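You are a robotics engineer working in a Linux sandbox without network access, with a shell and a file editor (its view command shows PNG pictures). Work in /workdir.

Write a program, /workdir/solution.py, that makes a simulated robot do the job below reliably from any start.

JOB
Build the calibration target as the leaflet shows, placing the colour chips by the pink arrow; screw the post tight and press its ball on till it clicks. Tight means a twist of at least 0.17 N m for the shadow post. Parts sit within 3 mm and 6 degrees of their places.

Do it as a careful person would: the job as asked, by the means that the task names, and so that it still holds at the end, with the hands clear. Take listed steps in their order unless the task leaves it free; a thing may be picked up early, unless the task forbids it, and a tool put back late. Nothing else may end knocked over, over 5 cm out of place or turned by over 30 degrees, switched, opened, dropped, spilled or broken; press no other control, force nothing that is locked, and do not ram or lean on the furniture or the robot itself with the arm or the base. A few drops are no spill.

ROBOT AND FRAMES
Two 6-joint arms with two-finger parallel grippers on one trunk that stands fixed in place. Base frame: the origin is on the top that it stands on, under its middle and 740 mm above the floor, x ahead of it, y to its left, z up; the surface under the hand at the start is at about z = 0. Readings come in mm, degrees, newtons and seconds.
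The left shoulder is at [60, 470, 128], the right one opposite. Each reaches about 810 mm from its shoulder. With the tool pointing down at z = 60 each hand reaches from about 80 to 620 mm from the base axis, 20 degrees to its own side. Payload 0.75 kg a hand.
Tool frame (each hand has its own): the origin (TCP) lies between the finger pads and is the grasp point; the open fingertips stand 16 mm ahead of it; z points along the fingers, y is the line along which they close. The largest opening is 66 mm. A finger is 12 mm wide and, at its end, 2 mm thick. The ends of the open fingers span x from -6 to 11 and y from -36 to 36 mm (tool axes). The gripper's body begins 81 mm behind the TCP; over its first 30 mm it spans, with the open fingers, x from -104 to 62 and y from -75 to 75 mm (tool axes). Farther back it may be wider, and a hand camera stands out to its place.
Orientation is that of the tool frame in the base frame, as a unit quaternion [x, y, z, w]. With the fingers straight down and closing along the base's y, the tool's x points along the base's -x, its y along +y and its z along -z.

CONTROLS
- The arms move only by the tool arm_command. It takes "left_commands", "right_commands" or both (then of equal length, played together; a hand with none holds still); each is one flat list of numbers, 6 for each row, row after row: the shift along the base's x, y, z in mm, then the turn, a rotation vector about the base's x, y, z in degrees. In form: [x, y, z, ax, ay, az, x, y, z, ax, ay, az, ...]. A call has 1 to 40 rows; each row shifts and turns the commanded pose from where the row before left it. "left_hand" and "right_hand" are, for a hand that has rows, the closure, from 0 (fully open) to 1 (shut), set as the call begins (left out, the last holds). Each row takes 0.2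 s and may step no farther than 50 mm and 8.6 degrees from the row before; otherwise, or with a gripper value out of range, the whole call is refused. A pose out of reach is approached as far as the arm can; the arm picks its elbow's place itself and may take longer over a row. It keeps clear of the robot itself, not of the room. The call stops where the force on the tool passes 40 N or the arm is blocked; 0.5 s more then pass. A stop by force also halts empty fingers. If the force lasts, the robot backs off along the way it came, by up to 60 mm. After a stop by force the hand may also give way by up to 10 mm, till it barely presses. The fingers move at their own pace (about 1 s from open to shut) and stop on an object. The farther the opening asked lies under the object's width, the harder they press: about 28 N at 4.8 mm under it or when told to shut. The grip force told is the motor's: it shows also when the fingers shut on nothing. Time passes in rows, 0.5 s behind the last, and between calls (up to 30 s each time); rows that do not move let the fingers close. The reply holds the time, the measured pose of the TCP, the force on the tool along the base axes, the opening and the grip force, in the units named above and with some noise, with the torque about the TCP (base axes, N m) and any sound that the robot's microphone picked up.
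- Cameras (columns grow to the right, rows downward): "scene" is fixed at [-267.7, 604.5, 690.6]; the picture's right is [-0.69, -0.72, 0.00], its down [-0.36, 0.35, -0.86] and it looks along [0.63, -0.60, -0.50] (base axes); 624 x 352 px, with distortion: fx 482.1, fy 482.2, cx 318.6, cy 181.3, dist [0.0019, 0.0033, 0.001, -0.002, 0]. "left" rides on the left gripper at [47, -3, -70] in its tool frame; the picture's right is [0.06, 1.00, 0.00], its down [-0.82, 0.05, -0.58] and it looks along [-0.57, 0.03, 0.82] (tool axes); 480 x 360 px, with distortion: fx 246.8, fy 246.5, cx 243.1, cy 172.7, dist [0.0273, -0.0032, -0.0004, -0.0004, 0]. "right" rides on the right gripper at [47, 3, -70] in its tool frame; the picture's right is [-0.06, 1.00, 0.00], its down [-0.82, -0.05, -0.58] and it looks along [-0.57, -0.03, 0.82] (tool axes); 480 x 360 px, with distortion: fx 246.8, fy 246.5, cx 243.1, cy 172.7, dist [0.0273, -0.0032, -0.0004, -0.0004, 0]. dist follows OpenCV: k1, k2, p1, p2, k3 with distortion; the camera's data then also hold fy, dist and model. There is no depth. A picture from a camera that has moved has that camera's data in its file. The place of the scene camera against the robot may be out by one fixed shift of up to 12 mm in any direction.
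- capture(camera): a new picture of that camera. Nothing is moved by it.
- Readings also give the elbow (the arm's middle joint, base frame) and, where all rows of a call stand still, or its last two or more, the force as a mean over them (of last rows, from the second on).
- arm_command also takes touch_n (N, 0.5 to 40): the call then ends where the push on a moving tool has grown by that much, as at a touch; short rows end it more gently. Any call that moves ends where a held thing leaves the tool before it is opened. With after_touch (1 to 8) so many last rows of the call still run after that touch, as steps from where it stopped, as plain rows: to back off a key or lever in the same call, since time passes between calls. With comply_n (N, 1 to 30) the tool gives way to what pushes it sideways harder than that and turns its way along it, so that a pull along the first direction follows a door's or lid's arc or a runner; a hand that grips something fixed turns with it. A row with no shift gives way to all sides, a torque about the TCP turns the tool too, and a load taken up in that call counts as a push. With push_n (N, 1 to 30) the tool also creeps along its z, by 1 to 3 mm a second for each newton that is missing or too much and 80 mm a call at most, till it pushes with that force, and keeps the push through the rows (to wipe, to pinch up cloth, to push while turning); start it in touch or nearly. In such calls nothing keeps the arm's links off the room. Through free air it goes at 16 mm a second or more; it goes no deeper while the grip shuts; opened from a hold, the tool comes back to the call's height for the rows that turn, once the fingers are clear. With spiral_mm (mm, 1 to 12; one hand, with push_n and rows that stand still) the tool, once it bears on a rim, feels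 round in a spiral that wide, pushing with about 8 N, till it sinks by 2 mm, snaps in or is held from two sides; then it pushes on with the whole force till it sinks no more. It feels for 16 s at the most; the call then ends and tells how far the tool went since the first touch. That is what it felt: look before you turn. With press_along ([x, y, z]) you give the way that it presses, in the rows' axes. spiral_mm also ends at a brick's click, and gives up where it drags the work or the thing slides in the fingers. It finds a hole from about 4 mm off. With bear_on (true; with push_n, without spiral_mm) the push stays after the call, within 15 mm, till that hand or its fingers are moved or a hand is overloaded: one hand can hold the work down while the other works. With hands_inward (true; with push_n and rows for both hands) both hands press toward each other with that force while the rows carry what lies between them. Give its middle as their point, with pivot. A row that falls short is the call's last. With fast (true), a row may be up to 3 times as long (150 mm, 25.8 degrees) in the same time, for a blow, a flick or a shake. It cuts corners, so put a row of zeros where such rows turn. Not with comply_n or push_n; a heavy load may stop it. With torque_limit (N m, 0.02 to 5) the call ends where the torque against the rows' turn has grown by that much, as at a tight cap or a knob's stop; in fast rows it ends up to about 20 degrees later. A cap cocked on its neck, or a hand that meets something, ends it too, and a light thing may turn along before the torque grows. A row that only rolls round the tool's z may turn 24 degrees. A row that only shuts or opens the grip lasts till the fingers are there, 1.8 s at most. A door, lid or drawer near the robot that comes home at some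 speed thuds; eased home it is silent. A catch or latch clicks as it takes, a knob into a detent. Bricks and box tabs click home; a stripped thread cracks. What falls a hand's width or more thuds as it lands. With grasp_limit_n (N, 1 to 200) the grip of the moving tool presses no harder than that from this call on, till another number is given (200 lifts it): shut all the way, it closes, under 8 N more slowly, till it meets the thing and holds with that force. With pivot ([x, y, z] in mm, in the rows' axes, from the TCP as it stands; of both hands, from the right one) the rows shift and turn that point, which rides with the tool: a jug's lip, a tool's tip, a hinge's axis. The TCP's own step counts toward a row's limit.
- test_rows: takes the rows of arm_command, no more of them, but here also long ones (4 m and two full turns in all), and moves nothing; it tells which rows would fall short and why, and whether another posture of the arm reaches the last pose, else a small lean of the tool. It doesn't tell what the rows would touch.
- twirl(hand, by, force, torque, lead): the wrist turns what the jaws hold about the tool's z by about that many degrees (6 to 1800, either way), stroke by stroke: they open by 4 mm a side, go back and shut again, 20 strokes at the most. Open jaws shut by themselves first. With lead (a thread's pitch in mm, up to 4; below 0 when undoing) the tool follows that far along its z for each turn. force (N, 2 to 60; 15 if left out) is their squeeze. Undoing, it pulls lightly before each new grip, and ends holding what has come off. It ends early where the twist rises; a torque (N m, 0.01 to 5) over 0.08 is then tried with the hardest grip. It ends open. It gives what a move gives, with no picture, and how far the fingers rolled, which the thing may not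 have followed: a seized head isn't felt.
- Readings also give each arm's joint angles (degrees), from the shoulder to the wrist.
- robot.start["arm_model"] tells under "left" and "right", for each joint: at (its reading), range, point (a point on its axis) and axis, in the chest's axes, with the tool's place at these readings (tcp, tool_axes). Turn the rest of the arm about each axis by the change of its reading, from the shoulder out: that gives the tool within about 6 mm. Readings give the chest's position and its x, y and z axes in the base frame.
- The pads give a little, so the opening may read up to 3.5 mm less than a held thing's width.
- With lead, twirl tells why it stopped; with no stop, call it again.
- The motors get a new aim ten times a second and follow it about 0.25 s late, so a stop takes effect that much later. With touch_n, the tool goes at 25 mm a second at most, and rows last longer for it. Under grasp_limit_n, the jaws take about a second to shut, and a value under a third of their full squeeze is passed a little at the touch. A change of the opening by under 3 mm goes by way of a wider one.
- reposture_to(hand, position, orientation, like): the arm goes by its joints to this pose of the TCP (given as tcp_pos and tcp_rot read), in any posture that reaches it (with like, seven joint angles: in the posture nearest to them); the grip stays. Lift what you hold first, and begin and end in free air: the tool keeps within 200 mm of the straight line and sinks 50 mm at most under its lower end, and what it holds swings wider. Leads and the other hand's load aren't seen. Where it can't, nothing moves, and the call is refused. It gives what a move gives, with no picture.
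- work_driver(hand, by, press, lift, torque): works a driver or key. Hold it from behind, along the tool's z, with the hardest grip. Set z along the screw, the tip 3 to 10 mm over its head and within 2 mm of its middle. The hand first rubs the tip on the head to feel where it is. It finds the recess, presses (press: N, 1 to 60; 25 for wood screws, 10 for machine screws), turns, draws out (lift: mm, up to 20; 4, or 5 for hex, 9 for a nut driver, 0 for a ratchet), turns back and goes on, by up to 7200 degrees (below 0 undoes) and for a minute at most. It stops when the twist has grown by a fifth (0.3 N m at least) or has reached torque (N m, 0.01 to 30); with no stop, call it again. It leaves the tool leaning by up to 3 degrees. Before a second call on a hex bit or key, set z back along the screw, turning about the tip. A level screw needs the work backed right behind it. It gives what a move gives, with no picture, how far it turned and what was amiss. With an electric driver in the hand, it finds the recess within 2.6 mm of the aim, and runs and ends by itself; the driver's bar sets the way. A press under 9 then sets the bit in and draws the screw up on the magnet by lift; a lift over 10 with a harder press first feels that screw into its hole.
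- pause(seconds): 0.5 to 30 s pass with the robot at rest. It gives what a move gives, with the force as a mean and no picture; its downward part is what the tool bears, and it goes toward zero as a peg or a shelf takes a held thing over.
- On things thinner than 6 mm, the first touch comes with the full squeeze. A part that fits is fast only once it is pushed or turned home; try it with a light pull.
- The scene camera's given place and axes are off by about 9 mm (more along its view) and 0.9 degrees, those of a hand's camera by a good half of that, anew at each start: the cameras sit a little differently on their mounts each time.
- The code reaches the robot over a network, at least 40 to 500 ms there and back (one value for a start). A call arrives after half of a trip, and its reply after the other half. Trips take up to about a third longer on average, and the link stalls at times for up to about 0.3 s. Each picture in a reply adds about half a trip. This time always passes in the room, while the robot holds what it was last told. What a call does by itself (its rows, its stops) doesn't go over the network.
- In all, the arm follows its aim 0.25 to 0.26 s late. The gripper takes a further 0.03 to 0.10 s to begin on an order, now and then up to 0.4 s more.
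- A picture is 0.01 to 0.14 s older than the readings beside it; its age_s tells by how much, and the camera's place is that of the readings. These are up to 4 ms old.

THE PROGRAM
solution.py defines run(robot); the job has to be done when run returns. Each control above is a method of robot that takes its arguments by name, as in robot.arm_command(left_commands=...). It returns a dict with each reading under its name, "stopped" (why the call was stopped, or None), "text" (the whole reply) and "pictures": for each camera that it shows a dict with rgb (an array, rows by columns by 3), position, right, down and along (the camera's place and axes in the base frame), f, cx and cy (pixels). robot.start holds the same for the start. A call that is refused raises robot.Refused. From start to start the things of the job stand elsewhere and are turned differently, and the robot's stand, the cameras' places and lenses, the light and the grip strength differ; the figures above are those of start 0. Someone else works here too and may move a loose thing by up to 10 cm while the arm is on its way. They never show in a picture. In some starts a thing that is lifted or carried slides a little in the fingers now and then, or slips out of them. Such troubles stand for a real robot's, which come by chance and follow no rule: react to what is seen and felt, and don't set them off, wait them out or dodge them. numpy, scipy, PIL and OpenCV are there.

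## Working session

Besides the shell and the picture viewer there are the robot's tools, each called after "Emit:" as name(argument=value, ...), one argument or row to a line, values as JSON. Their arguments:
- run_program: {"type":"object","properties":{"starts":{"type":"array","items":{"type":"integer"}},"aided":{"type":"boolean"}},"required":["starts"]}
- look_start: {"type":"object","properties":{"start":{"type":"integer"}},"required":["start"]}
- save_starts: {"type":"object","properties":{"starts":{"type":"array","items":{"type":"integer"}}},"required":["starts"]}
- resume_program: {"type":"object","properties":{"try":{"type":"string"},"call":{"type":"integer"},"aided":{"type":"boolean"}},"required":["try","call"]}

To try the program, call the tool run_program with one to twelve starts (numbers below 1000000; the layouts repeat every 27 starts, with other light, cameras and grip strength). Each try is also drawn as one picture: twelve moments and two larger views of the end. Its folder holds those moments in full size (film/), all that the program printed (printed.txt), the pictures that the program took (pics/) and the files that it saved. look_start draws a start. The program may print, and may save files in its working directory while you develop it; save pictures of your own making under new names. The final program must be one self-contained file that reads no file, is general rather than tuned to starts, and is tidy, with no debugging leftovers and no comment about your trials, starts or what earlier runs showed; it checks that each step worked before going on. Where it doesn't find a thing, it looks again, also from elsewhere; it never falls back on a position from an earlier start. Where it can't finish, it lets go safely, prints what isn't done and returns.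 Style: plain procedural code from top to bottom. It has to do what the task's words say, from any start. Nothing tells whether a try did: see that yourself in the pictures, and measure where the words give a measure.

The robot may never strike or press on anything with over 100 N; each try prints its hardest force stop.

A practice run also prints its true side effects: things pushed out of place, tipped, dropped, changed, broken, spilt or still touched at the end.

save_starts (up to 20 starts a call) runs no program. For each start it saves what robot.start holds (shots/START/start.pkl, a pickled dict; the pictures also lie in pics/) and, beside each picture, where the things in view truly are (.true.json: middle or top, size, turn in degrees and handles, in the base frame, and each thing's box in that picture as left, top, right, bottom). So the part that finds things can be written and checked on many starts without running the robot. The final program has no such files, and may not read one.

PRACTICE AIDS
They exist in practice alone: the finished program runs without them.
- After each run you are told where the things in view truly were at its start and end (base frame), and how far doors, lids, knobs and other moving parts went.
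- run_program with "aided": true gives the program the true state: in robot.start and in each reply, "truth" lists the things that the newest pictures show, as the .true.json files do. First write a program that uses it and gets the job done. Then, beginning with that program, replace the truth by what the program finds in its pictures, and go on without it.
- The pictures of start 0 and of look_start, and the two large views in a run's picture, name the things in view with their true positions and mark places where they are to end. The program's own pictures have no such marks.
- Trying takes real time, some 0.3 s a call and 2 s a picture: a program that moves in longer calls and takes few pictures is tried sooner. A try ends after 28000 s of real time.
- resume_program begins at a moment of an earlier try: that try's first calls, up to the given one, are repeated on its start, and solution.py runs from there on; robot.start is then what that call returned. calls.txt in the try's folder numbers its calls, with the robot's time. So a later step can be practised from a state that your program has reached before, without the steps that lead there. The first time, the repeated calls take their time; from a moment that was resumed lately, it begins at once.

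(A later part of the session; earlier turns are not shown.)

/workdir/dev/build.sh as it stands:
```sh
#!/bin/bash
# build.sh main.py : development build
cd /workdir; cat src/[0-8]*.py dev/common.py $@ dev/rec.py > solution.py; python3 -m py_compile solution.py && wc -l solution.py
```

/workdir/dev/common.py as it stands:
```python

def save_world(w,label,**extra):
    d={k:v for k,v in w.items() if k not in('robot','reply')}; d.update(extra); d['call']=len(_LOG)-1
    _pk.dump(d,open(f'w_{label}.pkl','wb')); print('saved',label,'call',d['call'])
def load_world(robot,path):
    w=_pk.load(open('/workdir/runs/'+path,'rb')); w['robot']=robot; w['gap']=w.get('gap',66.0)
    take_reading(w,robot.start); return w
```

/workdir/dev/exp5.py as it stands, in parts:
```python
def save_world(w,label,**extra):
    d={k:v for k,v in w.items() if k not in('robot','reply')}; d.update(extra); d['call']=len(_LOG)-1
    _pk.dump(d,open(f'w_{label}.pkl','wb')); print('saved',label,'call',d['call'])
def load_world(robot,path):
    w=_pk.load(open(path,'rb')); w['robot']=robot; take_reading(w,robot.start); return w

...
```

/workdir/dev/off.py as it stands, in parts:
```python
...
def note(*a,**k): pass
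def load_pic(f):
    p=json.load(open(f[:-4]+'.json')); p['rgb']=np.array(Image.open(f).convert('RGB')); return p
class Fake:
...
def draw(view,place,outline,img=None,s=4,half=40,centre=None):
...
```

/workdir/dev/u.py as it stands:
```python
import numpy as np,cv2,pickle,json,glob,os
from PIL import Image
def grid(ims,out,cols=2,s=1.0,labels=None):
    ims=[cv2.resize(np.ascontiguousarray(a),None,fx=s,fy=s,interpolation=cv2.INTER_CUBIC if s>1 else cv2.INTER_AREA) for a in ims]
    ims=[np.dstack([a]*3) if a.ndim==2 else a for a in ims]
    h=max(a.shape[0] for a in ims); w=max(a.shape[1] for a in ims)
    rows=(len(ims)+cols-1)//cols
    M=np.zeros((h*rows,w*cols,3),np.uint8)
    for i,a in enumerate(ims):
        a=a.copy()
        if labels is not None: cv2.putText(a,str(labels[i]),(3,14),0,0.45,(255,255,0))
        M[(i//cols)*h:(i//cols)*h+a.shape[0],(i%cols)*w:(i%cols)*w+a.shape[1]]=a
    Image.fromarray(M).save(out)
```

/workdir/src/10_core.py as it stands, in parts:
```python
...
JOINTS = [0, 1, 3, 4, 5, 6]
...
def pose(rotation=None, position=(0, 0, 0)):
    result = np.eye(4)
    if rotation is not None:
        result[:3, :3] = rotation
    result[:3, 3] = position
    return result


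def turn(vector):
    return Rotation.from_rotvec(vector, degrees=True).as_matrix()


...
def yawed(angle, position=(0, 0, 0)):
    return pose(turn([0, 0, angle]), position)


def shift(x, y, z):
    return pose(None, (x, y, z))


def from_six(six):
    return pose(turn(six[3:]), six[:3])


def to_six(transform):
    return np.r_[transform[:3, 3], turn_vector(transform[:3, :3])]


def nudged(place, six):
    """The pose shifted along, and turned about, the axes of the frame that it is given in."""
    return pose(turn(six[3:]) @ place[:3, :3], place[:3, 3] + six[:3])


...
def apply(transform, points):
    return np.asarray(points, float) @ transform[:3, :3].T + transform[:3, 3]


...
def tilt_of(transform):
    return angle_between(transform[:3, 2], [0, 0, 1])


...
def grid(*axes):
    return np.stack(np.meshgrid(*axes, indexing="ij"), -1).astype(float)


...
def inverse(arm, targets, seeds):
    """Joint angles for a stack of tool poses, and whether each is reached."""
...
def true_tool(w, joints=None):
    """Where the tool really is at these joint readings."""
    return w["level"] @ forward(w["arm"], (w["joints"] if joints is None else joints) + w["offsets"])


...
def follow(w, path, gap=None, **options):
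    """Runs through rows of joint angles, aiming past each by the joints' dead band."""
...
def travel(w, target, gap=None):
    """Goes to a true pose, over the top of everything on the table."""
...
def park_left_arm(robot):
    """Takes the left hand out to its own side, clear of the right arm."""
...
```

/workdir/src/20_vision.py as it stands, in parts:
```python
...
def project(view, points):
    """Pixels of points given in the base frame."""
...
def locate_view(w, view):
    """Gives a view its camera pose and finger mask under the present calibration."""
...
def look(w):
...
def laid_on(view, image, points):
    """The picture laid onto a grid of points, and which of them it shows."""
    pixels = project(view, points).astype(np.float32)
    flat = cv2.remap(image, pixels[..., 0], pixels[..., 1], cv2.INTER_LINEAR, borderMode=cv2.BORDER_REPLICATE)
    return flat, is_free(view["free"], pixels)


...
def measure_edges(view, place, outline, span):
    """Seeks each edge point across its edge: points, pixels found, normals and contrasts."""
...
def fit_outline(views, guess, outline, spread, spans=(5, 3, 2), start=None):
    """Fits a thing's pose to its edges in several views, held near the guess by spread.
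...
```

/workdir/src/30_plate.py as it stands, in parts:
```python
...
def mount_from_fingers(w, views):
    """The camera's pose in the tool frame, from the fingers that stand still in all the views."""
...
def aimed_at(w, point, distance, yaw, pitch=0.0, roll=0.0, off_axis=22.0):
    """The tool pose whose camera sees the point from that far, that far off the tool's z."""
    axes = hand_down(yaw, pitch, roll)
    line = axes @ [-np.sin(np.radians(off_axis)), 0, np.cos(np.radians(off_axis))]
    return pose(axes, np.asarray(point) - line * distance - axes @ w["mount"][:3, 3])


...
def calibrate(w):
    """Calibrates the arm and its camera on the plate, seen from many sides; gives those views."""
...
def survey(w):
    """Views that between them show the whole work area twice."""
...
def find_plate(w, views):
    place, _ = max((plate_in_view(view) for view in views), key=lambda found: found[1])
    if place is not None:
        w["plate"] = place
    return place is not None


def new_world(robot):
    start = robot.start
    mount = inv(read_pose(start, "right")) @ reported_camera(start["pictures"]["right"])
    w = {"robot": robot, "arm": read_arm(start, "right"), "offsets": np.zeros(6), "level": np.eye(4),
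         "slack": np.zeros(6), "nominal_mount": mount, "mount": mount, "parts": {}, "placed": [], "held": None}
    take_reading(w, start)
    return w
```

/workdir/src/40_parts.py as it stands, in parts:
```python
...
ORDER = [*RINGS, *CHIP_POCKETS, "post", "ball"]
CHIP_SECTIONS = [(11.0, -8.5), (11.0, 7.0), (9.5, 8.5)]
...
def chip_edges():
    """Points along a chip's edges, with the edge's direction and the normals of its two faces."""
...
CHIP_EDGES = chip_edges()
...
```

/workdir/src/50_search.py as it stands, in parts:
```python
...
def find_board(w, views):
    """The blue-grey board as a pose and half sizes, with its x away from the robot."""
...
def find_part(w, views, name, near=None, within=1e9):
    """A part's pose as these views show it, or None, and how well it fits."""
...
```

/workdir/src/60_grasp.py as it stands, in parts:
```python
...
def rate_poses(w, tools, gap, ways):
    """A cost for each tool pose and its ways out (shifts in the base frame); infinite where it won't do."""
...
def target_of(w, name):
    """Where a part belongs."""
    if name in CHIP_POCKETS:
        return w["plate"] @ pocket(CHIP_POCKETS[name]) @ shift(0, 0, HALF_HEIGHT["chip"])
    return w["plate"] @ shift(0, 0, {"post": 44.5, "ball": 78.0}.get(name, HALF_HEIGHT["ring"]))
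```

View /workdir/dev/a.png

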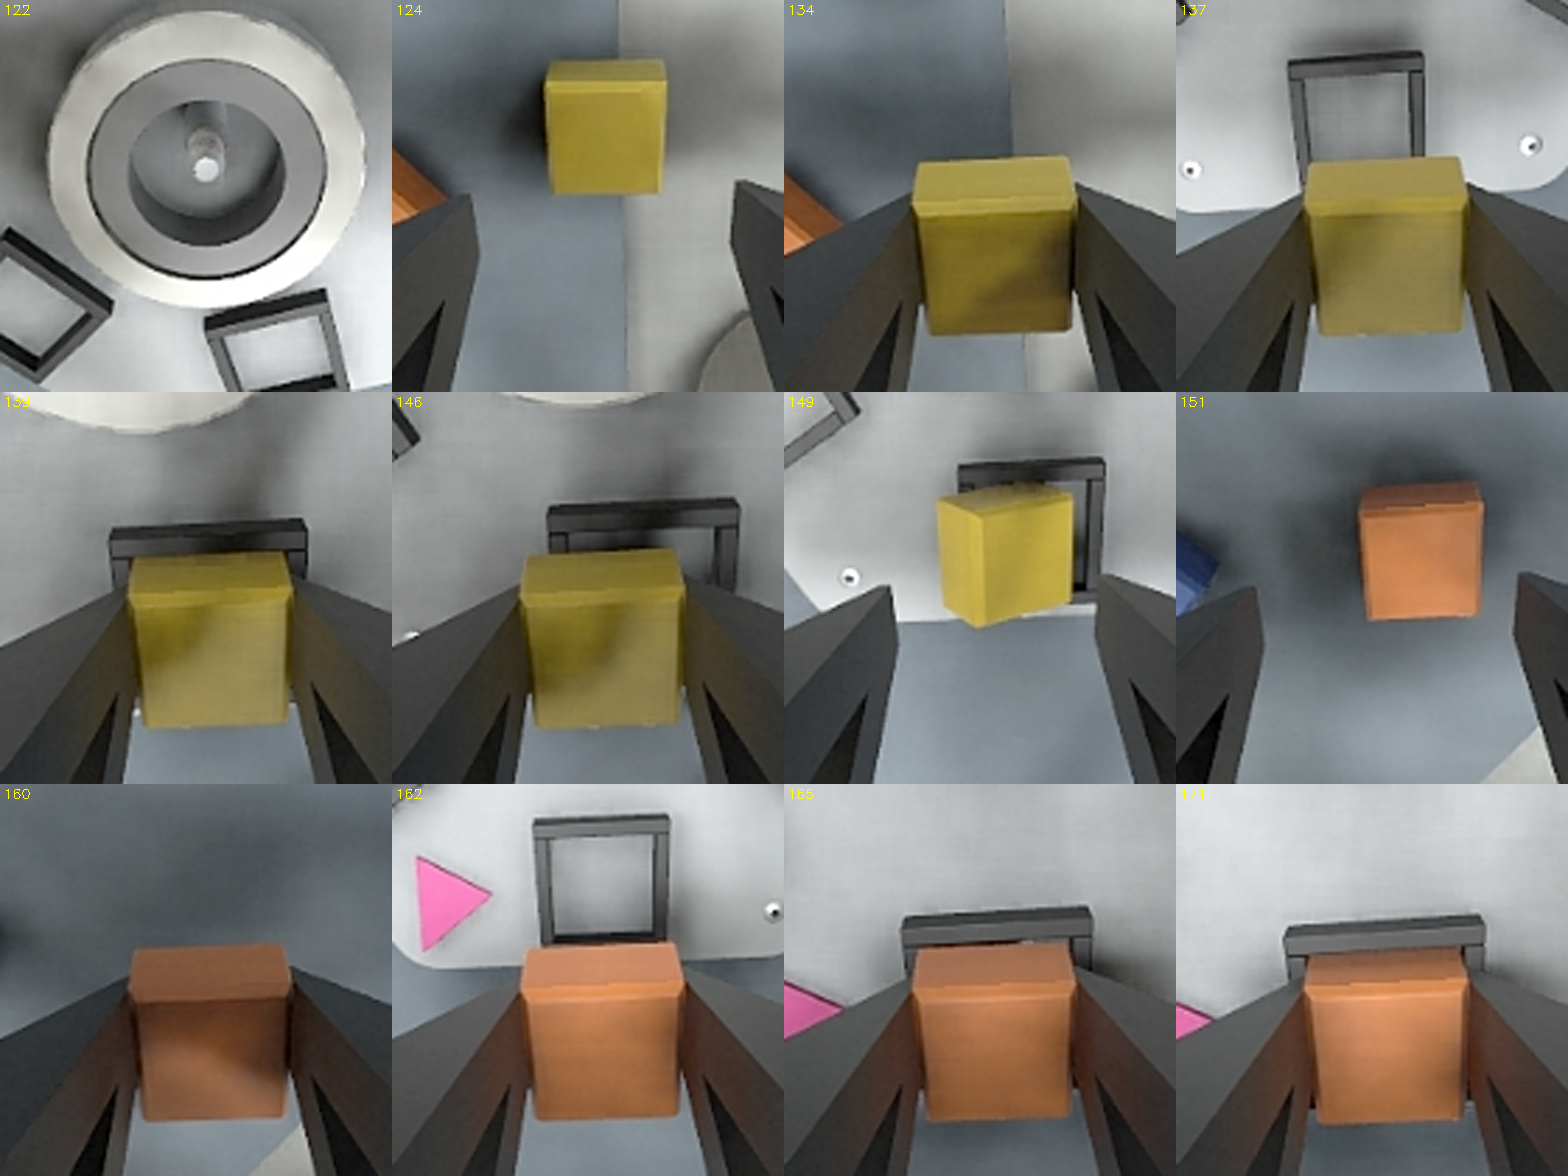

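```bash
cd /workdir && sed -n '1,3p;136,145p' runs/012_start25/calls.txt; wc -l runs/012_start25/calls.txt; cat > dev/exp7.py <<'E'

def part_path(w,frame,sixes,pivot=(0,0,0),**options):
    """rows through poses of the held part given in the frame"""
    tools=np.array([frame@shift(*pivot)@from_six(np.array(s,float))@shift(*(-np.array(pivot)))@inv(w['grip']) for s in sixes])
    joints,ok=inverse(w['arm'],inv(w['level'])@tools,w['joints']+w['offsets'])
    return follow(w,joints-w['offsets'],**options)

def run(robot):
    w=load_world(robot,'012_start25/w_orange.pkl'); name='orange chip'; spin=w['spin']
    F=target_of(w,name)@spin
    def err(): return to_six(inv(F)@true_tool(w)@w['grip'])
    rng=np.random.default_rng(0)
    for k in range(24):
        o=rng.uniform(-1.2,1.2,2)
        part_path(w,F,[[*o,z,0,0,0] for z in (8,14,20)])
        part_path(w,F,[[*o,z,0,0,0] for z in (17,14,12)])
        e0=err()
        part_path(w,F,[[*o,z,0,0,0] for z in (10,8,6.5)])
        e1=err()
        r=part_path(w,F,[[*o,z,0,0,0] for z in (5,3.5,2,0.5,-1)])
        e2=err()
        print(k,o,e0[:3],e1[:3],'->',e2,r['right_force'])
        note('trial',o=o,e0=e0,e1=e1,e2=e2)
        if k%8==7: look(w)
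E
dev/build.sh dev/exp7.py
```

```text
1 1.6 s arm_command
2 1.9 s capture
3 3.7 s arm_command
136 248.1 s arm_command
137 248.3 s capture
138 249.6 s arm_command
139 250.7 s arm_command
140 251.9 s arm_command
141 269.4 s arm_command
142 269.6 s capture
143 272.1 s arm_command
144 273.7 s arm_command
145 273.9 s capture
145 runs/012_start25/calls.txt
1129 solution.py
```

Emit:
resume_program(
  try="012_start25",
  call=140,
)

```text
start 25: the program ran to its end; ended at 410 s after 99 calls; force stops 0; side effects: target orange is still touched; picture: runs/013_start25/film.png
truly, at the start (base frame, mm): target plate middle [360.0, -187.0, 30.0], turned -90.0 degrees; black target ring middle [469.0, -351.0, 17.0], turned -152.0 degrees; grey target ring middle [174.0, -297.0, 7.0], turned 153.0 degrees; white target ring middle [397.0, -370.0, 17.0], turned 1.0 degrees; red colour chip middle [403.0, 22.0, 19.0], turned 111.0 degrees; orange colour chip middle [312.0, -4.0, 19.0], turned 129.0 degrees; yellow colour chip middle [294.0, 45.0, 19.0], turned 178.0 degrees; green colour chip middle [457.0, -31.0, 19.0], turned 147.0 degrees; blue colour chip middle [350.0, -47.0, 19.0], turned -96.0 degrees; purple colour chip middle [191.0, -46.0, 9.0], turned -42.0 degrees; shadow post middle [254.0, -502.0, 42.0], turned 145.0 degrees; post ball middle [217.0, -399.0, 20.0], turned 13.0 degrees; blue t-shirt middle [508.0, 408.0, 39.0], its own corners (two of the hem, then the upper outer ends) [[569.0, 434.0, 5.0], [518.0, 386.0, 5.0], [401.0, 419.0, 5.0], [484.0, 448.0, 5.0]], the middle of its top edge [492.0, 429.0, 82.0], 17% lying open; laundry basket middle [490.0, 288.0, 38.0], turned -180.0 degrees; orange t-shirt middle [480.0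, 189.0, 39.0], its own corners (two of the hem, then the upper outer ends) [[475.0, 108.0, 6.0], [457.0, 184.0, 5.0], [578.0, 206.0, 5.0], [407.0, 128.0, 7.0]], the middle of its top edge [533.0, 281.0, 6.0], 17% lying open; target kit board middle [360.0, -232.0, 8.0], turned -90.0 degrees
truly, at the end (base frame, mm): target plate middle [361.0, -192.0, 30.0], turned -89.0 degrees; grey target ring middle [366.0, -188.0, 33.0], turned 143.0 degrees; white target ring middle [367.0, -187.0, 33.0], turned 34.0 degrees; red colour chip middle [403.0, 22.0, 19.0], turned 111.0 degrees; orange colour chip middle [332.0, -245.0, 35.0], turned -29.0 degrees; yellow colour chip middle [335.0, -138.0, 38.0], turned -59.0 degrees; green colour chip middle [457.0, -31.0, 19.0], turned 147.0 degrees; blue colour chip middle [350.0, -47.0, 19.0], turned -96.0 degrees; purple colour chip middle [191.0, -46.0, 9.0], turned -42.0 degrees; shadow post middle [254.0, -502.0, 42.0], turned 145.0 degrees; post ball middle [217.0, -399.0, 20.0], turned 13.0 degrees; target kit board middle [360.0, -232.0, 8.0], turned -90.0 degrees; blue t-shirt middle [508.0, 408.0, 39.0], its own corners (two of the hem, then the upper outer ends) [[569.0, 434.0, 5.0], [518.0, 386.0, 5.0], [401.0, 419.0, 5.0], [484.0, 448.0, 5.0]], the middle of its top edge [492.0, 429.0, 82.0], 17% lying open; laundry basket middle [490.0, 288.0, 38.0], turned -180.0 degrees; leaflet middle [630.0, -188.0, 133.0], turned -90.0 degrees; orange t-shirt middle [480.0, 189.0, 39.0], its own corners (two of the hem, then the upper outer ends) [[475.0, 108.0, 6.0], [457.0, 184.0, 5.0], [578.0, 206.0, 5.0], [407.0, 128.0, 7.0]], the middle of its top edge [533.0, 281.0, 6.0], 17% lying open
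2] [0.74 1.71 6.81] -> [ 1.24  0.26  0.31 -0.22  0.23  0.06] [-1.2, -0.8, 6.1]
3 [0.26 0.55] [ 1.3   0.69 13.42] [-0.15 -0.44  6.53] -> [-0.54  0.7   4.88  0.17  0.4   0.3 ] [-3.6, -1.8, 17.1]
4 [0.1  1.04] [ 0.42  1.64 12.1 ] [-0.24  0.73  6.7 ] -> [-0.38  0.75  4.81 -0.22  0.23  0.06] [-5.1, -3.4, 15.4]
5 [ 0.76 -1.19] [ 1.99 -2.59 12.53] [1.8  0.25 6.51] -> [-0.79 -0.82  4.79  0.12  0.3   0.21] [-2.5, -2.9, 16.2]
6 [ 0.86 -1.12] [ 2.2  -2.84 12.53] [ 0.73 -0.04  5.71] -> [ 0.82 -0.51  0.31 -0.11  0.16 -0.35] [1.1, -0.1, 2.6]
7 [ 0.55 -0.78] [ 1.03 -1.52 12.3 ] [ 0.43 -0.89  6.51] -> [ 0.73 -0.29  0.02 -0.    0.11  0.21] [-1.6, -0.4, 5.8]
8 [0.87 0.1 ] [ 1.69 -0.86 12.38] [0.62 0.15 6.96] -> [ 0.54 -0.54  0.1  -0.15  0.32  0.06] [-2.5, -0.8, 6.5]
9 [-0.48 -0.19] [ 0.18 -0.15 12.33] [-1.5  -0.64  6.35] -> [-1.53 -0.32  4.69  0.12  0.3   0.05] [-2.2, -1.5, 14.7]
10 [-1.13 -0.9 ] [-1.34 -1.35 13.04] [-0.48  0.2   5.89] -> [-2.08 -0.91  4.89 -0.09  0.42 -0.2 ] [-3.4, -1.5, 14.3]
11 [0.41 0.35] [ 1.39 -0.22 12.12] [-0.8  -0.12  6.2 ] -> [ 0.67  0.06  0.14 -0.13 -0.09 -0.2 ] [-2.1, -1.1, 6.2]
12 [ 0.28 -0.28] [ 0.8  -0.29 13.43] [-0.31 -0.93  6.53] -> [ 0.62  0.16 -0.06  0.24 -0.17  0.04] [-1.1, -1.3, 7.7]
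13 [1.19 1.15] [ 1.04  0.85 12.19] [0.97 1.13 6.49] -> [ 1.15  0.27  0.17 -0.25 -0.29  0.16] [-1.5, 1.3, 3.1]
14 [0.45 0.36] [ 1.37  1.32 11.97] [-0.12 -0.68  6.51] -> [ 0.56  0.09  0.09 -0.46 -0.42  0.49] [-1.4, -0.7, 4.9]
15 [ 0.45 -0.27] [ 0.36 -1.39 12.35] [0.37 0.7  7.08] -> [ 0.94 -0.49  0.04 -0.23 -0.03  0.22] [-0.4, 0.6, 4.8]
16 [-0.88  0.53] [-0.01  0.2  13.43] [-0.69  0.81  5.46] -> [-1.74  0.61  5.08  0.17  0.4  -0.05] [-3.9, -3.5, 14.8]
17 [ 0.06 -0.46] [ 1.03 -0.99 12.52] [ 0.16 -0.44  7.13] -> [-0.62 -0.24  4.79  0.22  0.24 -0.05] [-3.4, -2.6, 16.7]
18 [-0.03  0.93] [ 0.41  1.86 12.04] [0.81 0.28 6.14] -> [-0.82  0.63  4.79  0.11  0.3  -0.21] [-3.6, -2.5, 18.2]
19 [ 1.04 -0.34] [ 1.69 -0.8  11.73] [ 0.76 -0.53  6.69] -> [ 1.27 -0.39  0.01  0.15  0.14  0.05] [-1.7, 0.4, 4.0]
20 [ 0.17 -0.43] [ 0.33 -1.31 12.22] [1.15 1.06 6.81] -> [ 0.34 -0.45  0.06 -0.08 -0.25 -0.04] [-0.5, -1.5, 6.8]
21 [ 0.23 -0.39] [ 1.3  -0.64 12.5 ] [-0.06 -1.04  6.02] -> [ 0.62 -0.16 -0.02 -0.3  -0.39  0.07] [-0.2, -0.9, 3.1]
22 [-0.26  0.94] [-0.29 -0.53 11.71] [-0.14  1.35  6.93] -> [-1.24  0.37  4.67 -0.03  0.52  0.31] [-2.0, -1.8, 15.1]
23 [-0.65  0.3 ] [-1.62  0.96 12.71] [-0.46  0.66  6.11] -> [ 0.48  0.04  0.09 -0.1  -0.51 -0.2 ] [-0.1, -1.3, 7.6]
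cpu 0.5 calls 99
```

```bash
cd /workdir && cat > dev/prep.py <<'E'

def prepare(w):
    park_left_arm(w['robot'])
    views=survey(w)
    w['finger_mount']=w['mount']=mount_from_fingers(w,views)
    find_plate(w,[locate_view(w,v) for v in views])
    views=[locate_view(w,v) for v in views+calibrate(w)]
    find_board(w,views)
    for name in ORDER:
        place,share=find_part(w,views,name)
        if place is not None: w['parts'][name]=place; print(name[:4],np.round(place[:3,3]).astype(int),round(tilt_of(place)),round(share,2),end='; ')
    print()
    return views
E
cat > dev/exp8.py <<'E'

def run(robot):
    w=new_world(robot); prepare(w); save_world(w,'ready')
    for name in ('yellow chip','purple chip','blue chip','ball','post'):
        P=w['parts'][name]; n=0
        opts=[aimed_at(w,P[:3,3],d,yaw,pitch,0,24) for yaw in range(0,360,45) for pitch,d in ((0,118),(22,125),(-22,135))]
        if name=='post': opts=[aimed_at(w,P[:3,3],150,yaw,25,0,24) for yaw in range(0,360,45)]
        cost=rate_poses(w,opts,66,[])
        ok=[i for i in range(len(opts)) if np.isfinite(cost[i])]
        want=8 if tilt_of(P)>60 and 'chip' in name else 3
        for i in ok[::max(1,len(ok)//want)][:want]:
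            travel(w,opts[i]); v=look(w); note('view',name=name,joints=v['joints'],gap=v['gap'])
E
dev/build.sh dev/prep.py dev/exp8.py
```

```text
1130 solution.py
```

Emit:
run_program(
  starts=[17],
)

```text
start 17: the program ran to its end; ended at 170 s after 72 calls; force stops 0; side effects: none; picture: runs/014_start17/film.png
truly, at the start (base frame, mm): target plate middle [360.0, -187.0, 30.0], turned -90.0 degrees; black target ring middle [327.0, -540.0, 7.0], turned 112.0 degrees; grey target ring middle [281.0, -354.0, 17.0], turned 131.0 degrees; white target ring middle [189.0, -312.0, 12.0], turned -61.0 degrees; red colour chip middle [426.0, 33.0, 19.0], turned -83.0 degrees; orange colour chip middle [350.0, 13.0, 19.0], turned -104.0 degrees; yellow colour chip middle [226.0, 68.0, 11.0], turned -116.0 degrees; green colour chip middle [430.0, -47.0, 19.0], turned -70.0 degrees; blue colour chip middle [375.0, -35.0, 19.0], turned 5.0 degrees; purple colour chip middle [335.0, -27.0, 19.0], turned -83.0 degrees; shadow post middle [352.0, -398.0, 42.0], turned 138.0 degrees; post ball middle [280.0, -442.0, 20.0], turned 83.0 degrees; blue t-shirt middle [508.0, 408.0, 39.0], its own corners (two of the hem, then the upper outer ends) [[569.0, 433.0, 5.0], [518.0, 386.0, 5.0], [401.0, 419.0, 5.0], [484.0, 448.0, 5.0]], the middle of its top edge [492.0, 428.0, 82.0], 17% lying open; laundry basket middle [490.0, 287.0, 38.0], turned -180.0 degrees; orange t-shirt middle [480.0, 189.0, 39.0], its own corners (two of the hem, then the upper outer ends) [[475.0, 108.0, 6.0], [457.0, 184.0, 5.0], [578.0, 205.0, 5.0], [407.0, 128.0, 7.0]], the middle of its top edge [533.0, 281.0, 6.0], 17% lying open; target kit board middle [360.0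, -232.0, 8.0], turned -90.0 degrees
truly, at the end (base frame, mm): target plate middle [360.0, -187.0, 30.0], turned -90.0 degrees; black target ring middle [327.0, -540.0, 7.0], turned 112.0 degrees; grey target ring middle [281.0, -354.0, 17.0], turned 131.0 degrees; white target ring middle [189.0, -312.0, 12.0], turned -61.0 degrees; red colour chip middle [426.0, 33.0, 19.0], turned -83.0 degrees; orange colour chip middle [350.0, 13.0, 19.0], turned -104.0 degrees; yellow colour chip middle [226.0, 68.0, 11.0], turned -116.0 degrees; green colour chip middle [430.0, -47.0, 19.0], turned -70.0 degrees; blue colour chip middle [375.0, -35.0, 19.0], turned 5.0 degrees; purple colour chip middle [335.0, -27.0, 19.0], turned -83.0 degrees; shadow post middle [352.0, -398.0, 42.0], turned 138.0 degrees; post ball middle [280.0, -442.0, 20.0], turned 83.0 degrees; target kit board middle [360.0, -232.0, 8.0], turned -90.0 degrees; blue t-shirt middle [508.0, 408.0, 39.0], its own corners (two of the hem, then the upper outer ends) [[569.0, 433.0, 5.0], [518.0, 386.0, 5.0], [401.0, 419.0, 5.0], [484.0, 448.0, 5.0]], the middle of its top edge [492.0, 428.0, 82.0], 17% lying open; laundry basket middle [490.0, 287.0, 38.0], turned -180.0 degrees; leaflet middle [630.0, -188.0, 133.0], turned -90.0 degrees
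blac [ 322 -539    7] 0 0.76; grey [ 276 -354   17] 0 0.88; whit [ 184 -312   12] 12 0.81; yell [221  68  11] 90 0.76; oran [344  13  19] 0 0.66; red  [420  34  19] 0 0.65; purp [329 -27  19] 0 0.63; blue [369 -34  18] 0 0.6; gree [425 -46  18] 0 0.59; post [ 347 -397   42] 0 0.8; ball [ 275 -441   19] 0 0.67; 
saved ready call 32
   [text] 57 right hand out of reach, approached as far as the arm can: row 20 (row 20: the arm is stretched; short by 3.0 mm and 8.0 degrees)
cpu 21.0 calls 72
```

```bash
cd /workdir && cat >> dev/off.py <<'E'

def run_log(d): return pickle.load(open(d+'/log.pkl','rb'))
def run_pics(d):
    """picture file of each capture in the log, by log index"""
    L,N=run_log(d); fs=sorted(glob.glob(d+'/pics/*_right.png'),key=lambda f:int(os.path.basename(f).split('_')[0]))
    idx=[i for i,l in enumerate(L) if l[0]=='capture']
    return dict(zip(idx,fs[len(fs)-len(idx):]))
def view_of(w,f,joints,gap):
    w=dict(w,robot=Fake(None),joints=joints,gap=gap); w['robot'].pic=load_pic(f)
    v=look(w); v['rgb']=w['robot'].pic['rgb']; v['name']=os.path.basename(f).split('_')[0]; return v
E
cat > dev/h1.py <<'E'
from off import *
d='/workdir/runs/014_start17'; L,N=run_log(d); P=run_pics(d); w=pickle.load(open(d+'/w_ready.pkl','rb'))
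ims=[];lab=[]
for i,k,n in N:
    v=view_of(w,P[i],n['joints'],n['gap'])
    c=np.round(project(v,w['parts'][n['name']][:3,3])).astype(int); h=38 if n['name']!='post' else 60
    a=np.pad(v['rgb'],((100,100),(100,100),(0,0)))[c[1]+100-h:c[1]+100+h,c[0]+100-h:c[0]+100+h]
    ims.append(cv2.resize(a,(304,304),interpolation=cv2.INTER_CUBIC)); lab.append(v['name'])
montage(ims,'/workdir/dev/a.png',5,1,lab)
for i in (55,57): print(np.array(L[i][2]['right_joint angles'])[JOINTS],L[i][2]['right_tcp_pos'])
E
cd dev && python3 h1.py
```

```text
[54.8 43.  57.7 -0.5 82.7 55.8] [367.9, -37.1, 52.0]
[ 53.3  52.5  14.4   2.9 115.4 -56.9] [376.9, -30.3, 182.2]
```

View /workdir/dev/a.png

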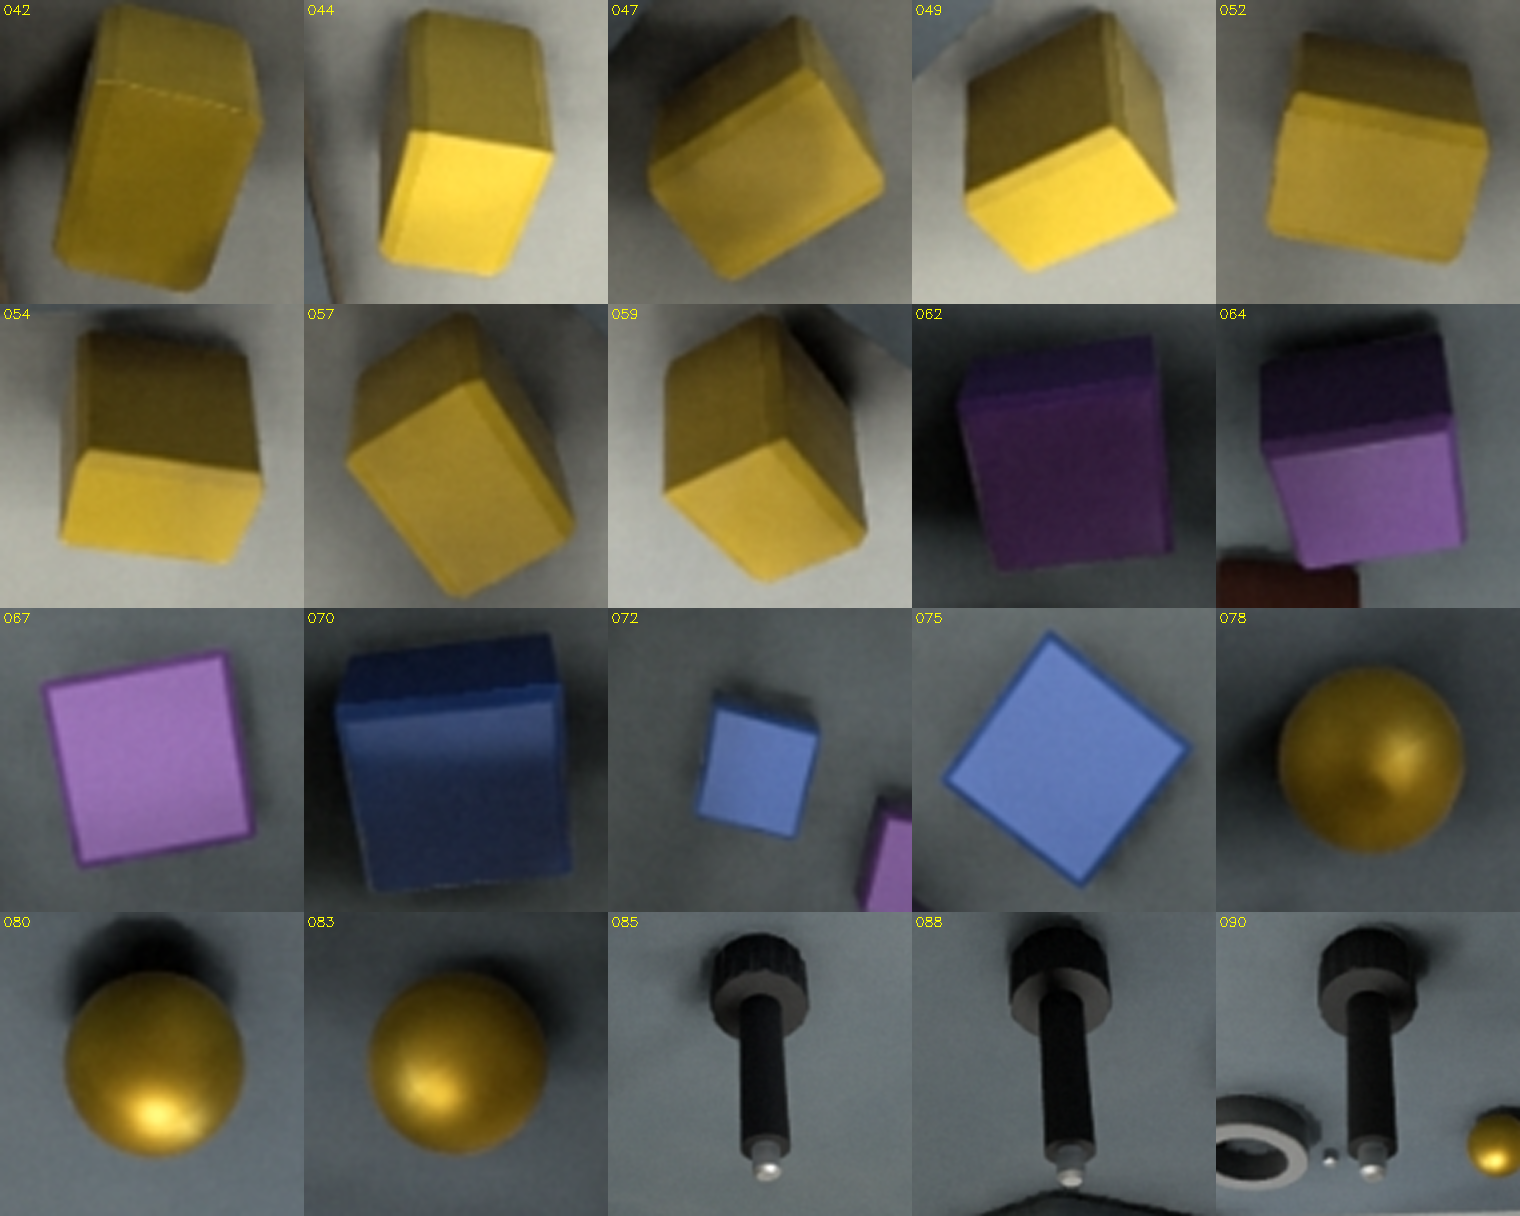

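```bash
cd /workdir/dev && cat > h2.py <<'E'
from off import *
import off
d='/workdir/runs/014_start17'; L,N=run_log(d); P=run_pics(d); w=pickle.load(open(d+'/w_ready.pkl','rb'))
V={}
for i,k,n in N: V.setdefault(n['name'],[]).append(view_of(w,P[i],n['joints'],n['gap']))
def set_shape(p):
    off.CHIP_SECTIONS[:]=[(p[0]-p[2],-p[1]),(p[0],-p[1]+p[3]),(p[0],p[1]-p[5]),(p[0]-p[4],p[1])]
    E=chip_edges(); 
    k=(E[:,1,2]>0.9); E[k,0,:2]*=p[0]/11
    off.CHIP_EDGES=E
p=np.array([11,8.5,1,1.5,1,1.5])
for name in ('yellow chip',):
  for flip in (0,1):
    place=w['parts'][name]@pose(turn([180*flip,0,0])); p=np.array([11,8.5,1,1.5,1,1.5]); set_shape(p)
    place,share,n=fit_outline(V[name],place,chip_outline,[3,3,3,3,3,3],(4,3,2,2)); print(share,n,to_six(place),tilt_of(place))
    places=[fit_outline([v],place,chip_outline,[.3,.3,.3,.3,.3,.3],(2,2))[0] for v in V[name]]
    for it in range(6):
        set_shape(p); M=[]
        for v,pl in zip(V[name],places):
            eye=apply(inv(pl),v['camera'][:3,3]); facing=(np.einsum("ij,ikj->ik", eye - off.CHIP_EDGES[:, 0], off.CHIP_EDGES[:, 2:]) > 0).any(1)
            pts,px,nr,c=measure_edges(v,pl,chip_outline,1.5)
            idx=[np.argmin(norm(off.CHIP_EDGES[:,0]-q,axis=1)) for q in pts]; M.append((idx,px,nr,np.clip((c-0.015)/0.05,0,1)))
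        def res(x):
            set_shape(x[:6]); r=[]
            for k,(v,(idx,px,nr,t)) in enumerate(zip(V[name],M)):
                pl=nudged(nudged(place,x[6:12]),np.r_[x[12+3*k:15+3*k],0,0,0])
                r.append(((project(v,apply(pl,off.CHIP_EDGES[idx,0]))-px)*nr).sum(1)*t/0.3)
            return np.r_[np.concatenate(r),x[12:]/0.15]
        x=least_squares(res,np.r_[p,np.zeros(6+3*len(M))],loss='cauchy').x
        p=x[:6]; places=[nudged(nudged(place,x[6:12]),np.r_[x[12+3*k:15+3*k],0,0,0]) for k in range(len(M))]
    print(name,flip,p)
set_shape(p)
montage([draw(v,pl,chip_outline,s=5,half=38) for v,pl in zip(V[name],places)],'/workdir/dev/a.png',4)
E
python3 h2.py
```

```text
0.6913037964608958 389.89534120394524 [220.38  68.51   9.44 -58.08  76.31  57.39] 90.53557475268454
yellow chip 0 [10.88  8.46  0.9   1.93  1.32  0.59]
0.6914544826115265 389.98032819290097 [220.38  68.51   9.44  80.17  60.78 -80.84] 89.46369884041131
yellow chip 1 [10.89  8.46  1.34  0.6   0.9   1.93]
```

View /workdir/dev/a.png

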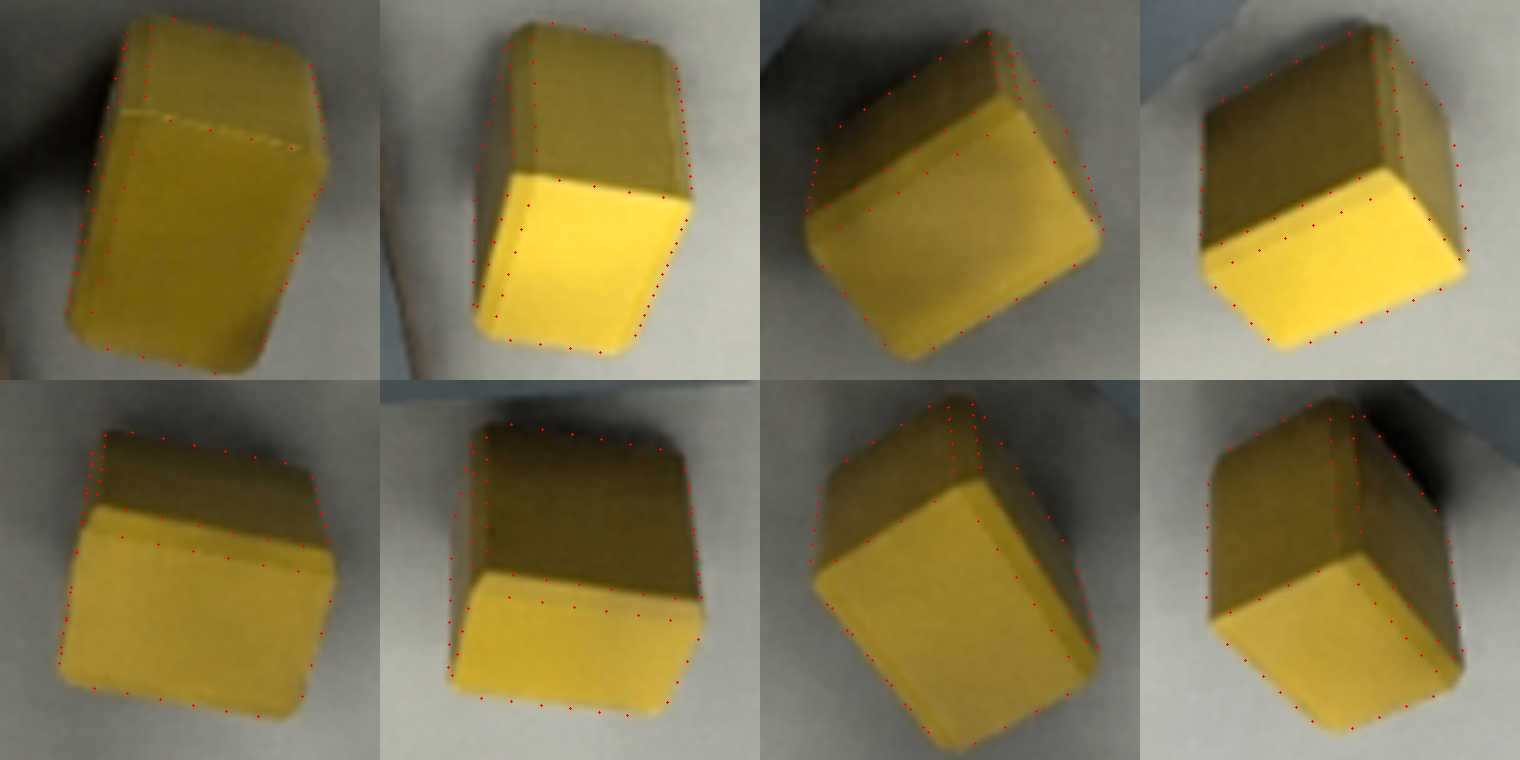

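```bash
cd /workdir/dev && sed -i 's/p=np.array(\[11,8.5,1,1.5,1,1.5\]); set_shape(p)/p=np.array([11,8.5,1,2,1,2]); set_shape(p)/; s/for flip in (0,1)/for flip in (0,)/; s/measure_edges(v,pl,chip_outline,1.5)/measure_edges(v,pl,chip_outline,1.0)/; s/np.clip((c-0.015)\/0.05,0,1)/np.clip((c-0.005)\/0.02,0,1)/' h2.py && python3 h2.py && python3 - <<'E'
from off import *
d='/workdir/runs/014_start17'; L,N=run_log(d); P=run_pics(d); w=pickle.load(open(d+'/w_ready.pkl','rb'))
V=[view_of(w,P[i],n['joints'],n['gap']) for i,k,n in N if n['name']=='yellow chip']
place=from_six(np.array([220.38,68.51,9.44,-58.08,76.31,57.39]))
ims=[]
for v in V:
    # top-facing side laid flat
    k=np.argmax([ (place[:3,:3]@turn([0,0,90*s]))[2,0] for s in range(4)]); F=place@yawed(90*k)
    g=grid([11.0],np.arange(-14,14,0.1),np.arange(-12,12,0.1))[0]
    im,_=laid_on(v,v['rgb'].astype(np.float32),apply(F,g)); m=np.median(im[100:180,80:160].mean(2))
    ims.append(np.clip((im.mean(2)/m-1)*500+140,0,255).astype(np.uint8))
montage(ims,'/workdir/dev/a.png',4,1.5)
E
```

```text
0.6946889763373236 387.6364487962266 [220.33  68.43   9.5  -57.95  75.91  57.65] 90.12124973027987
yellow chip 0 [10.89  8.42  0.9   1.93  1.1   0.52]
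```

View /workdir/dev/a.png

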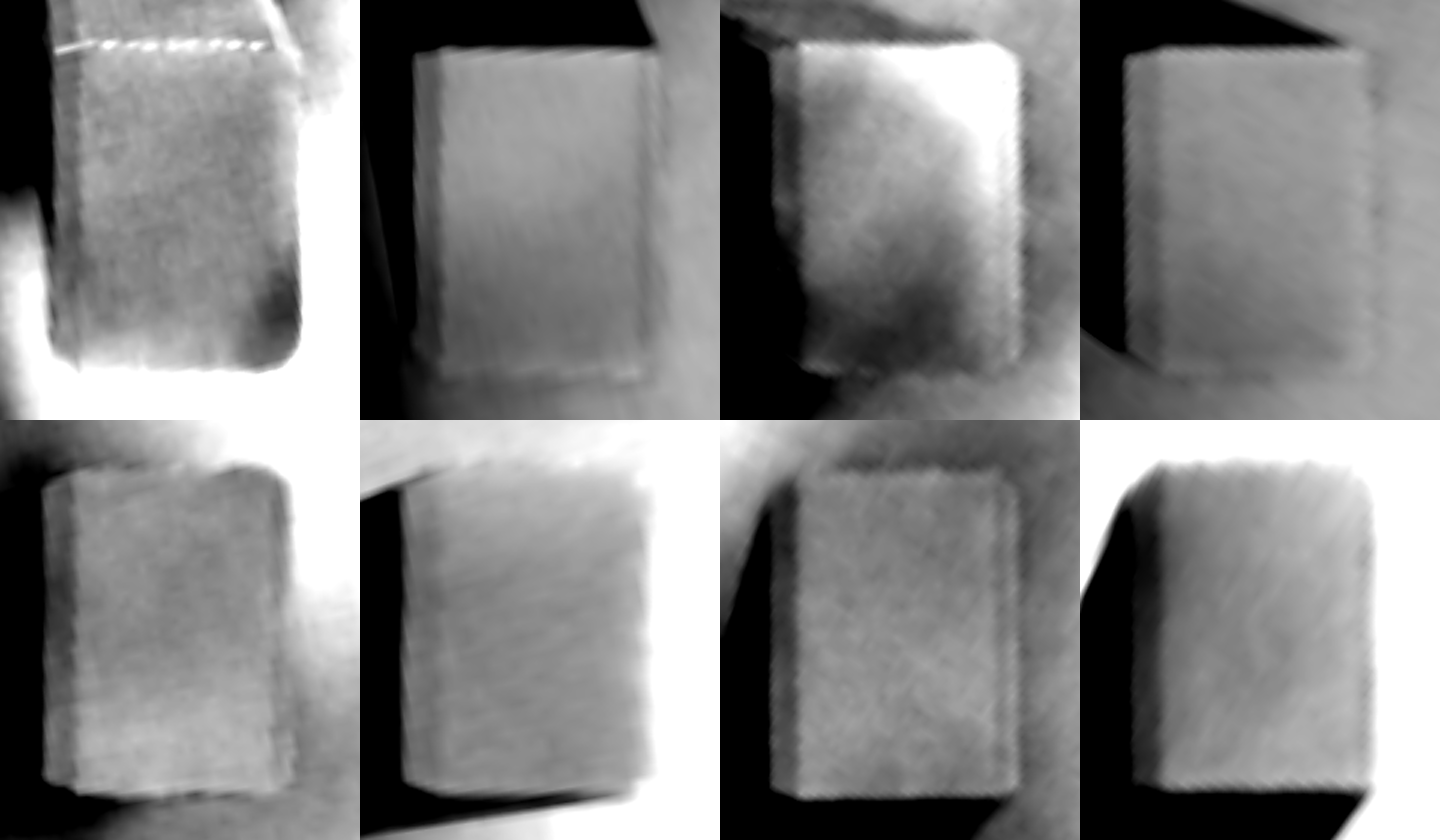

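```bash
cd /workdir/dev && cat > h3.py <<'E'
from off import *
import off
d='/workdir/runs/014_start17'; L,N=run_log(d); P=run_pics(d); w=pickle.load(open(d+'/w_ready.pkl','rb'))
def set_shape(p):
    off.CHIP_SECTIONS[:]=[(p[0]-p[2],-p[1]),(p[0],-p[1]+p[3]),(p[0],p[1]-p[5]),(p[0]-p[4],p[1])]
    off.CHIP_EDGES=chip_edges()
ims=[]
for name in ('purple chip','blue chip'):
  V=[view_of(w,P[i],n['joints'],n['gap']) for i,k,n in N if n['name']==name]
  for p in ([11,8.5,.9,2,1.1,1.1],[11,8.5,1.1,1.1,.9,2],[11,8.5,.9,2,.9,2]):
    set_shape(p); place,share,n=fit_outline(V,w['parts'][name],chip_outline,[3,3,3,3,3,3],(4,3,2,2)); print(name,p,round(share,3),to_six(place))
    ims+=[draw(v,place,chip_outline,s=5,half=38) for v in V[:2]]
montage(ims,'/workdir/dev/a.png',4)
E
python3 h3.py
```

```text
purple chip [11, 8.5, 0.9, 2, 1.1, 1.1] 0.634 [329.22 -26.31  17.57   1.21  -0.26   7.17]
purple chip [11, 8.5, 1.1, 1.1, 0.9, 2] 0.636 [329.24 -26.49  17.8   -0.16  -0.33   7.55]
purple chip [11, 8.5, 0.9, 2, 0.9, 2] 0.646 [329.19 -26.5   17.78  -0.22   0.     7.67]
blue chip [11, 8.5, 0.9, 2, 1.1, 1.1] 0.48 [369.51 -34.05  17.88   1.17  -0.55   5.42]
blue chip [11, 8.5, 1.1, 1.1, 0.9, 2] 0.464 [369.81 -34.13  17.88   0.67  -0.93   5.43]
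blue chip [11, 8.5, 0.9, 2, 0.9, 2] 0.48 [369.54 -34.1   17.89   0.95   0.33   5.6 ]
```

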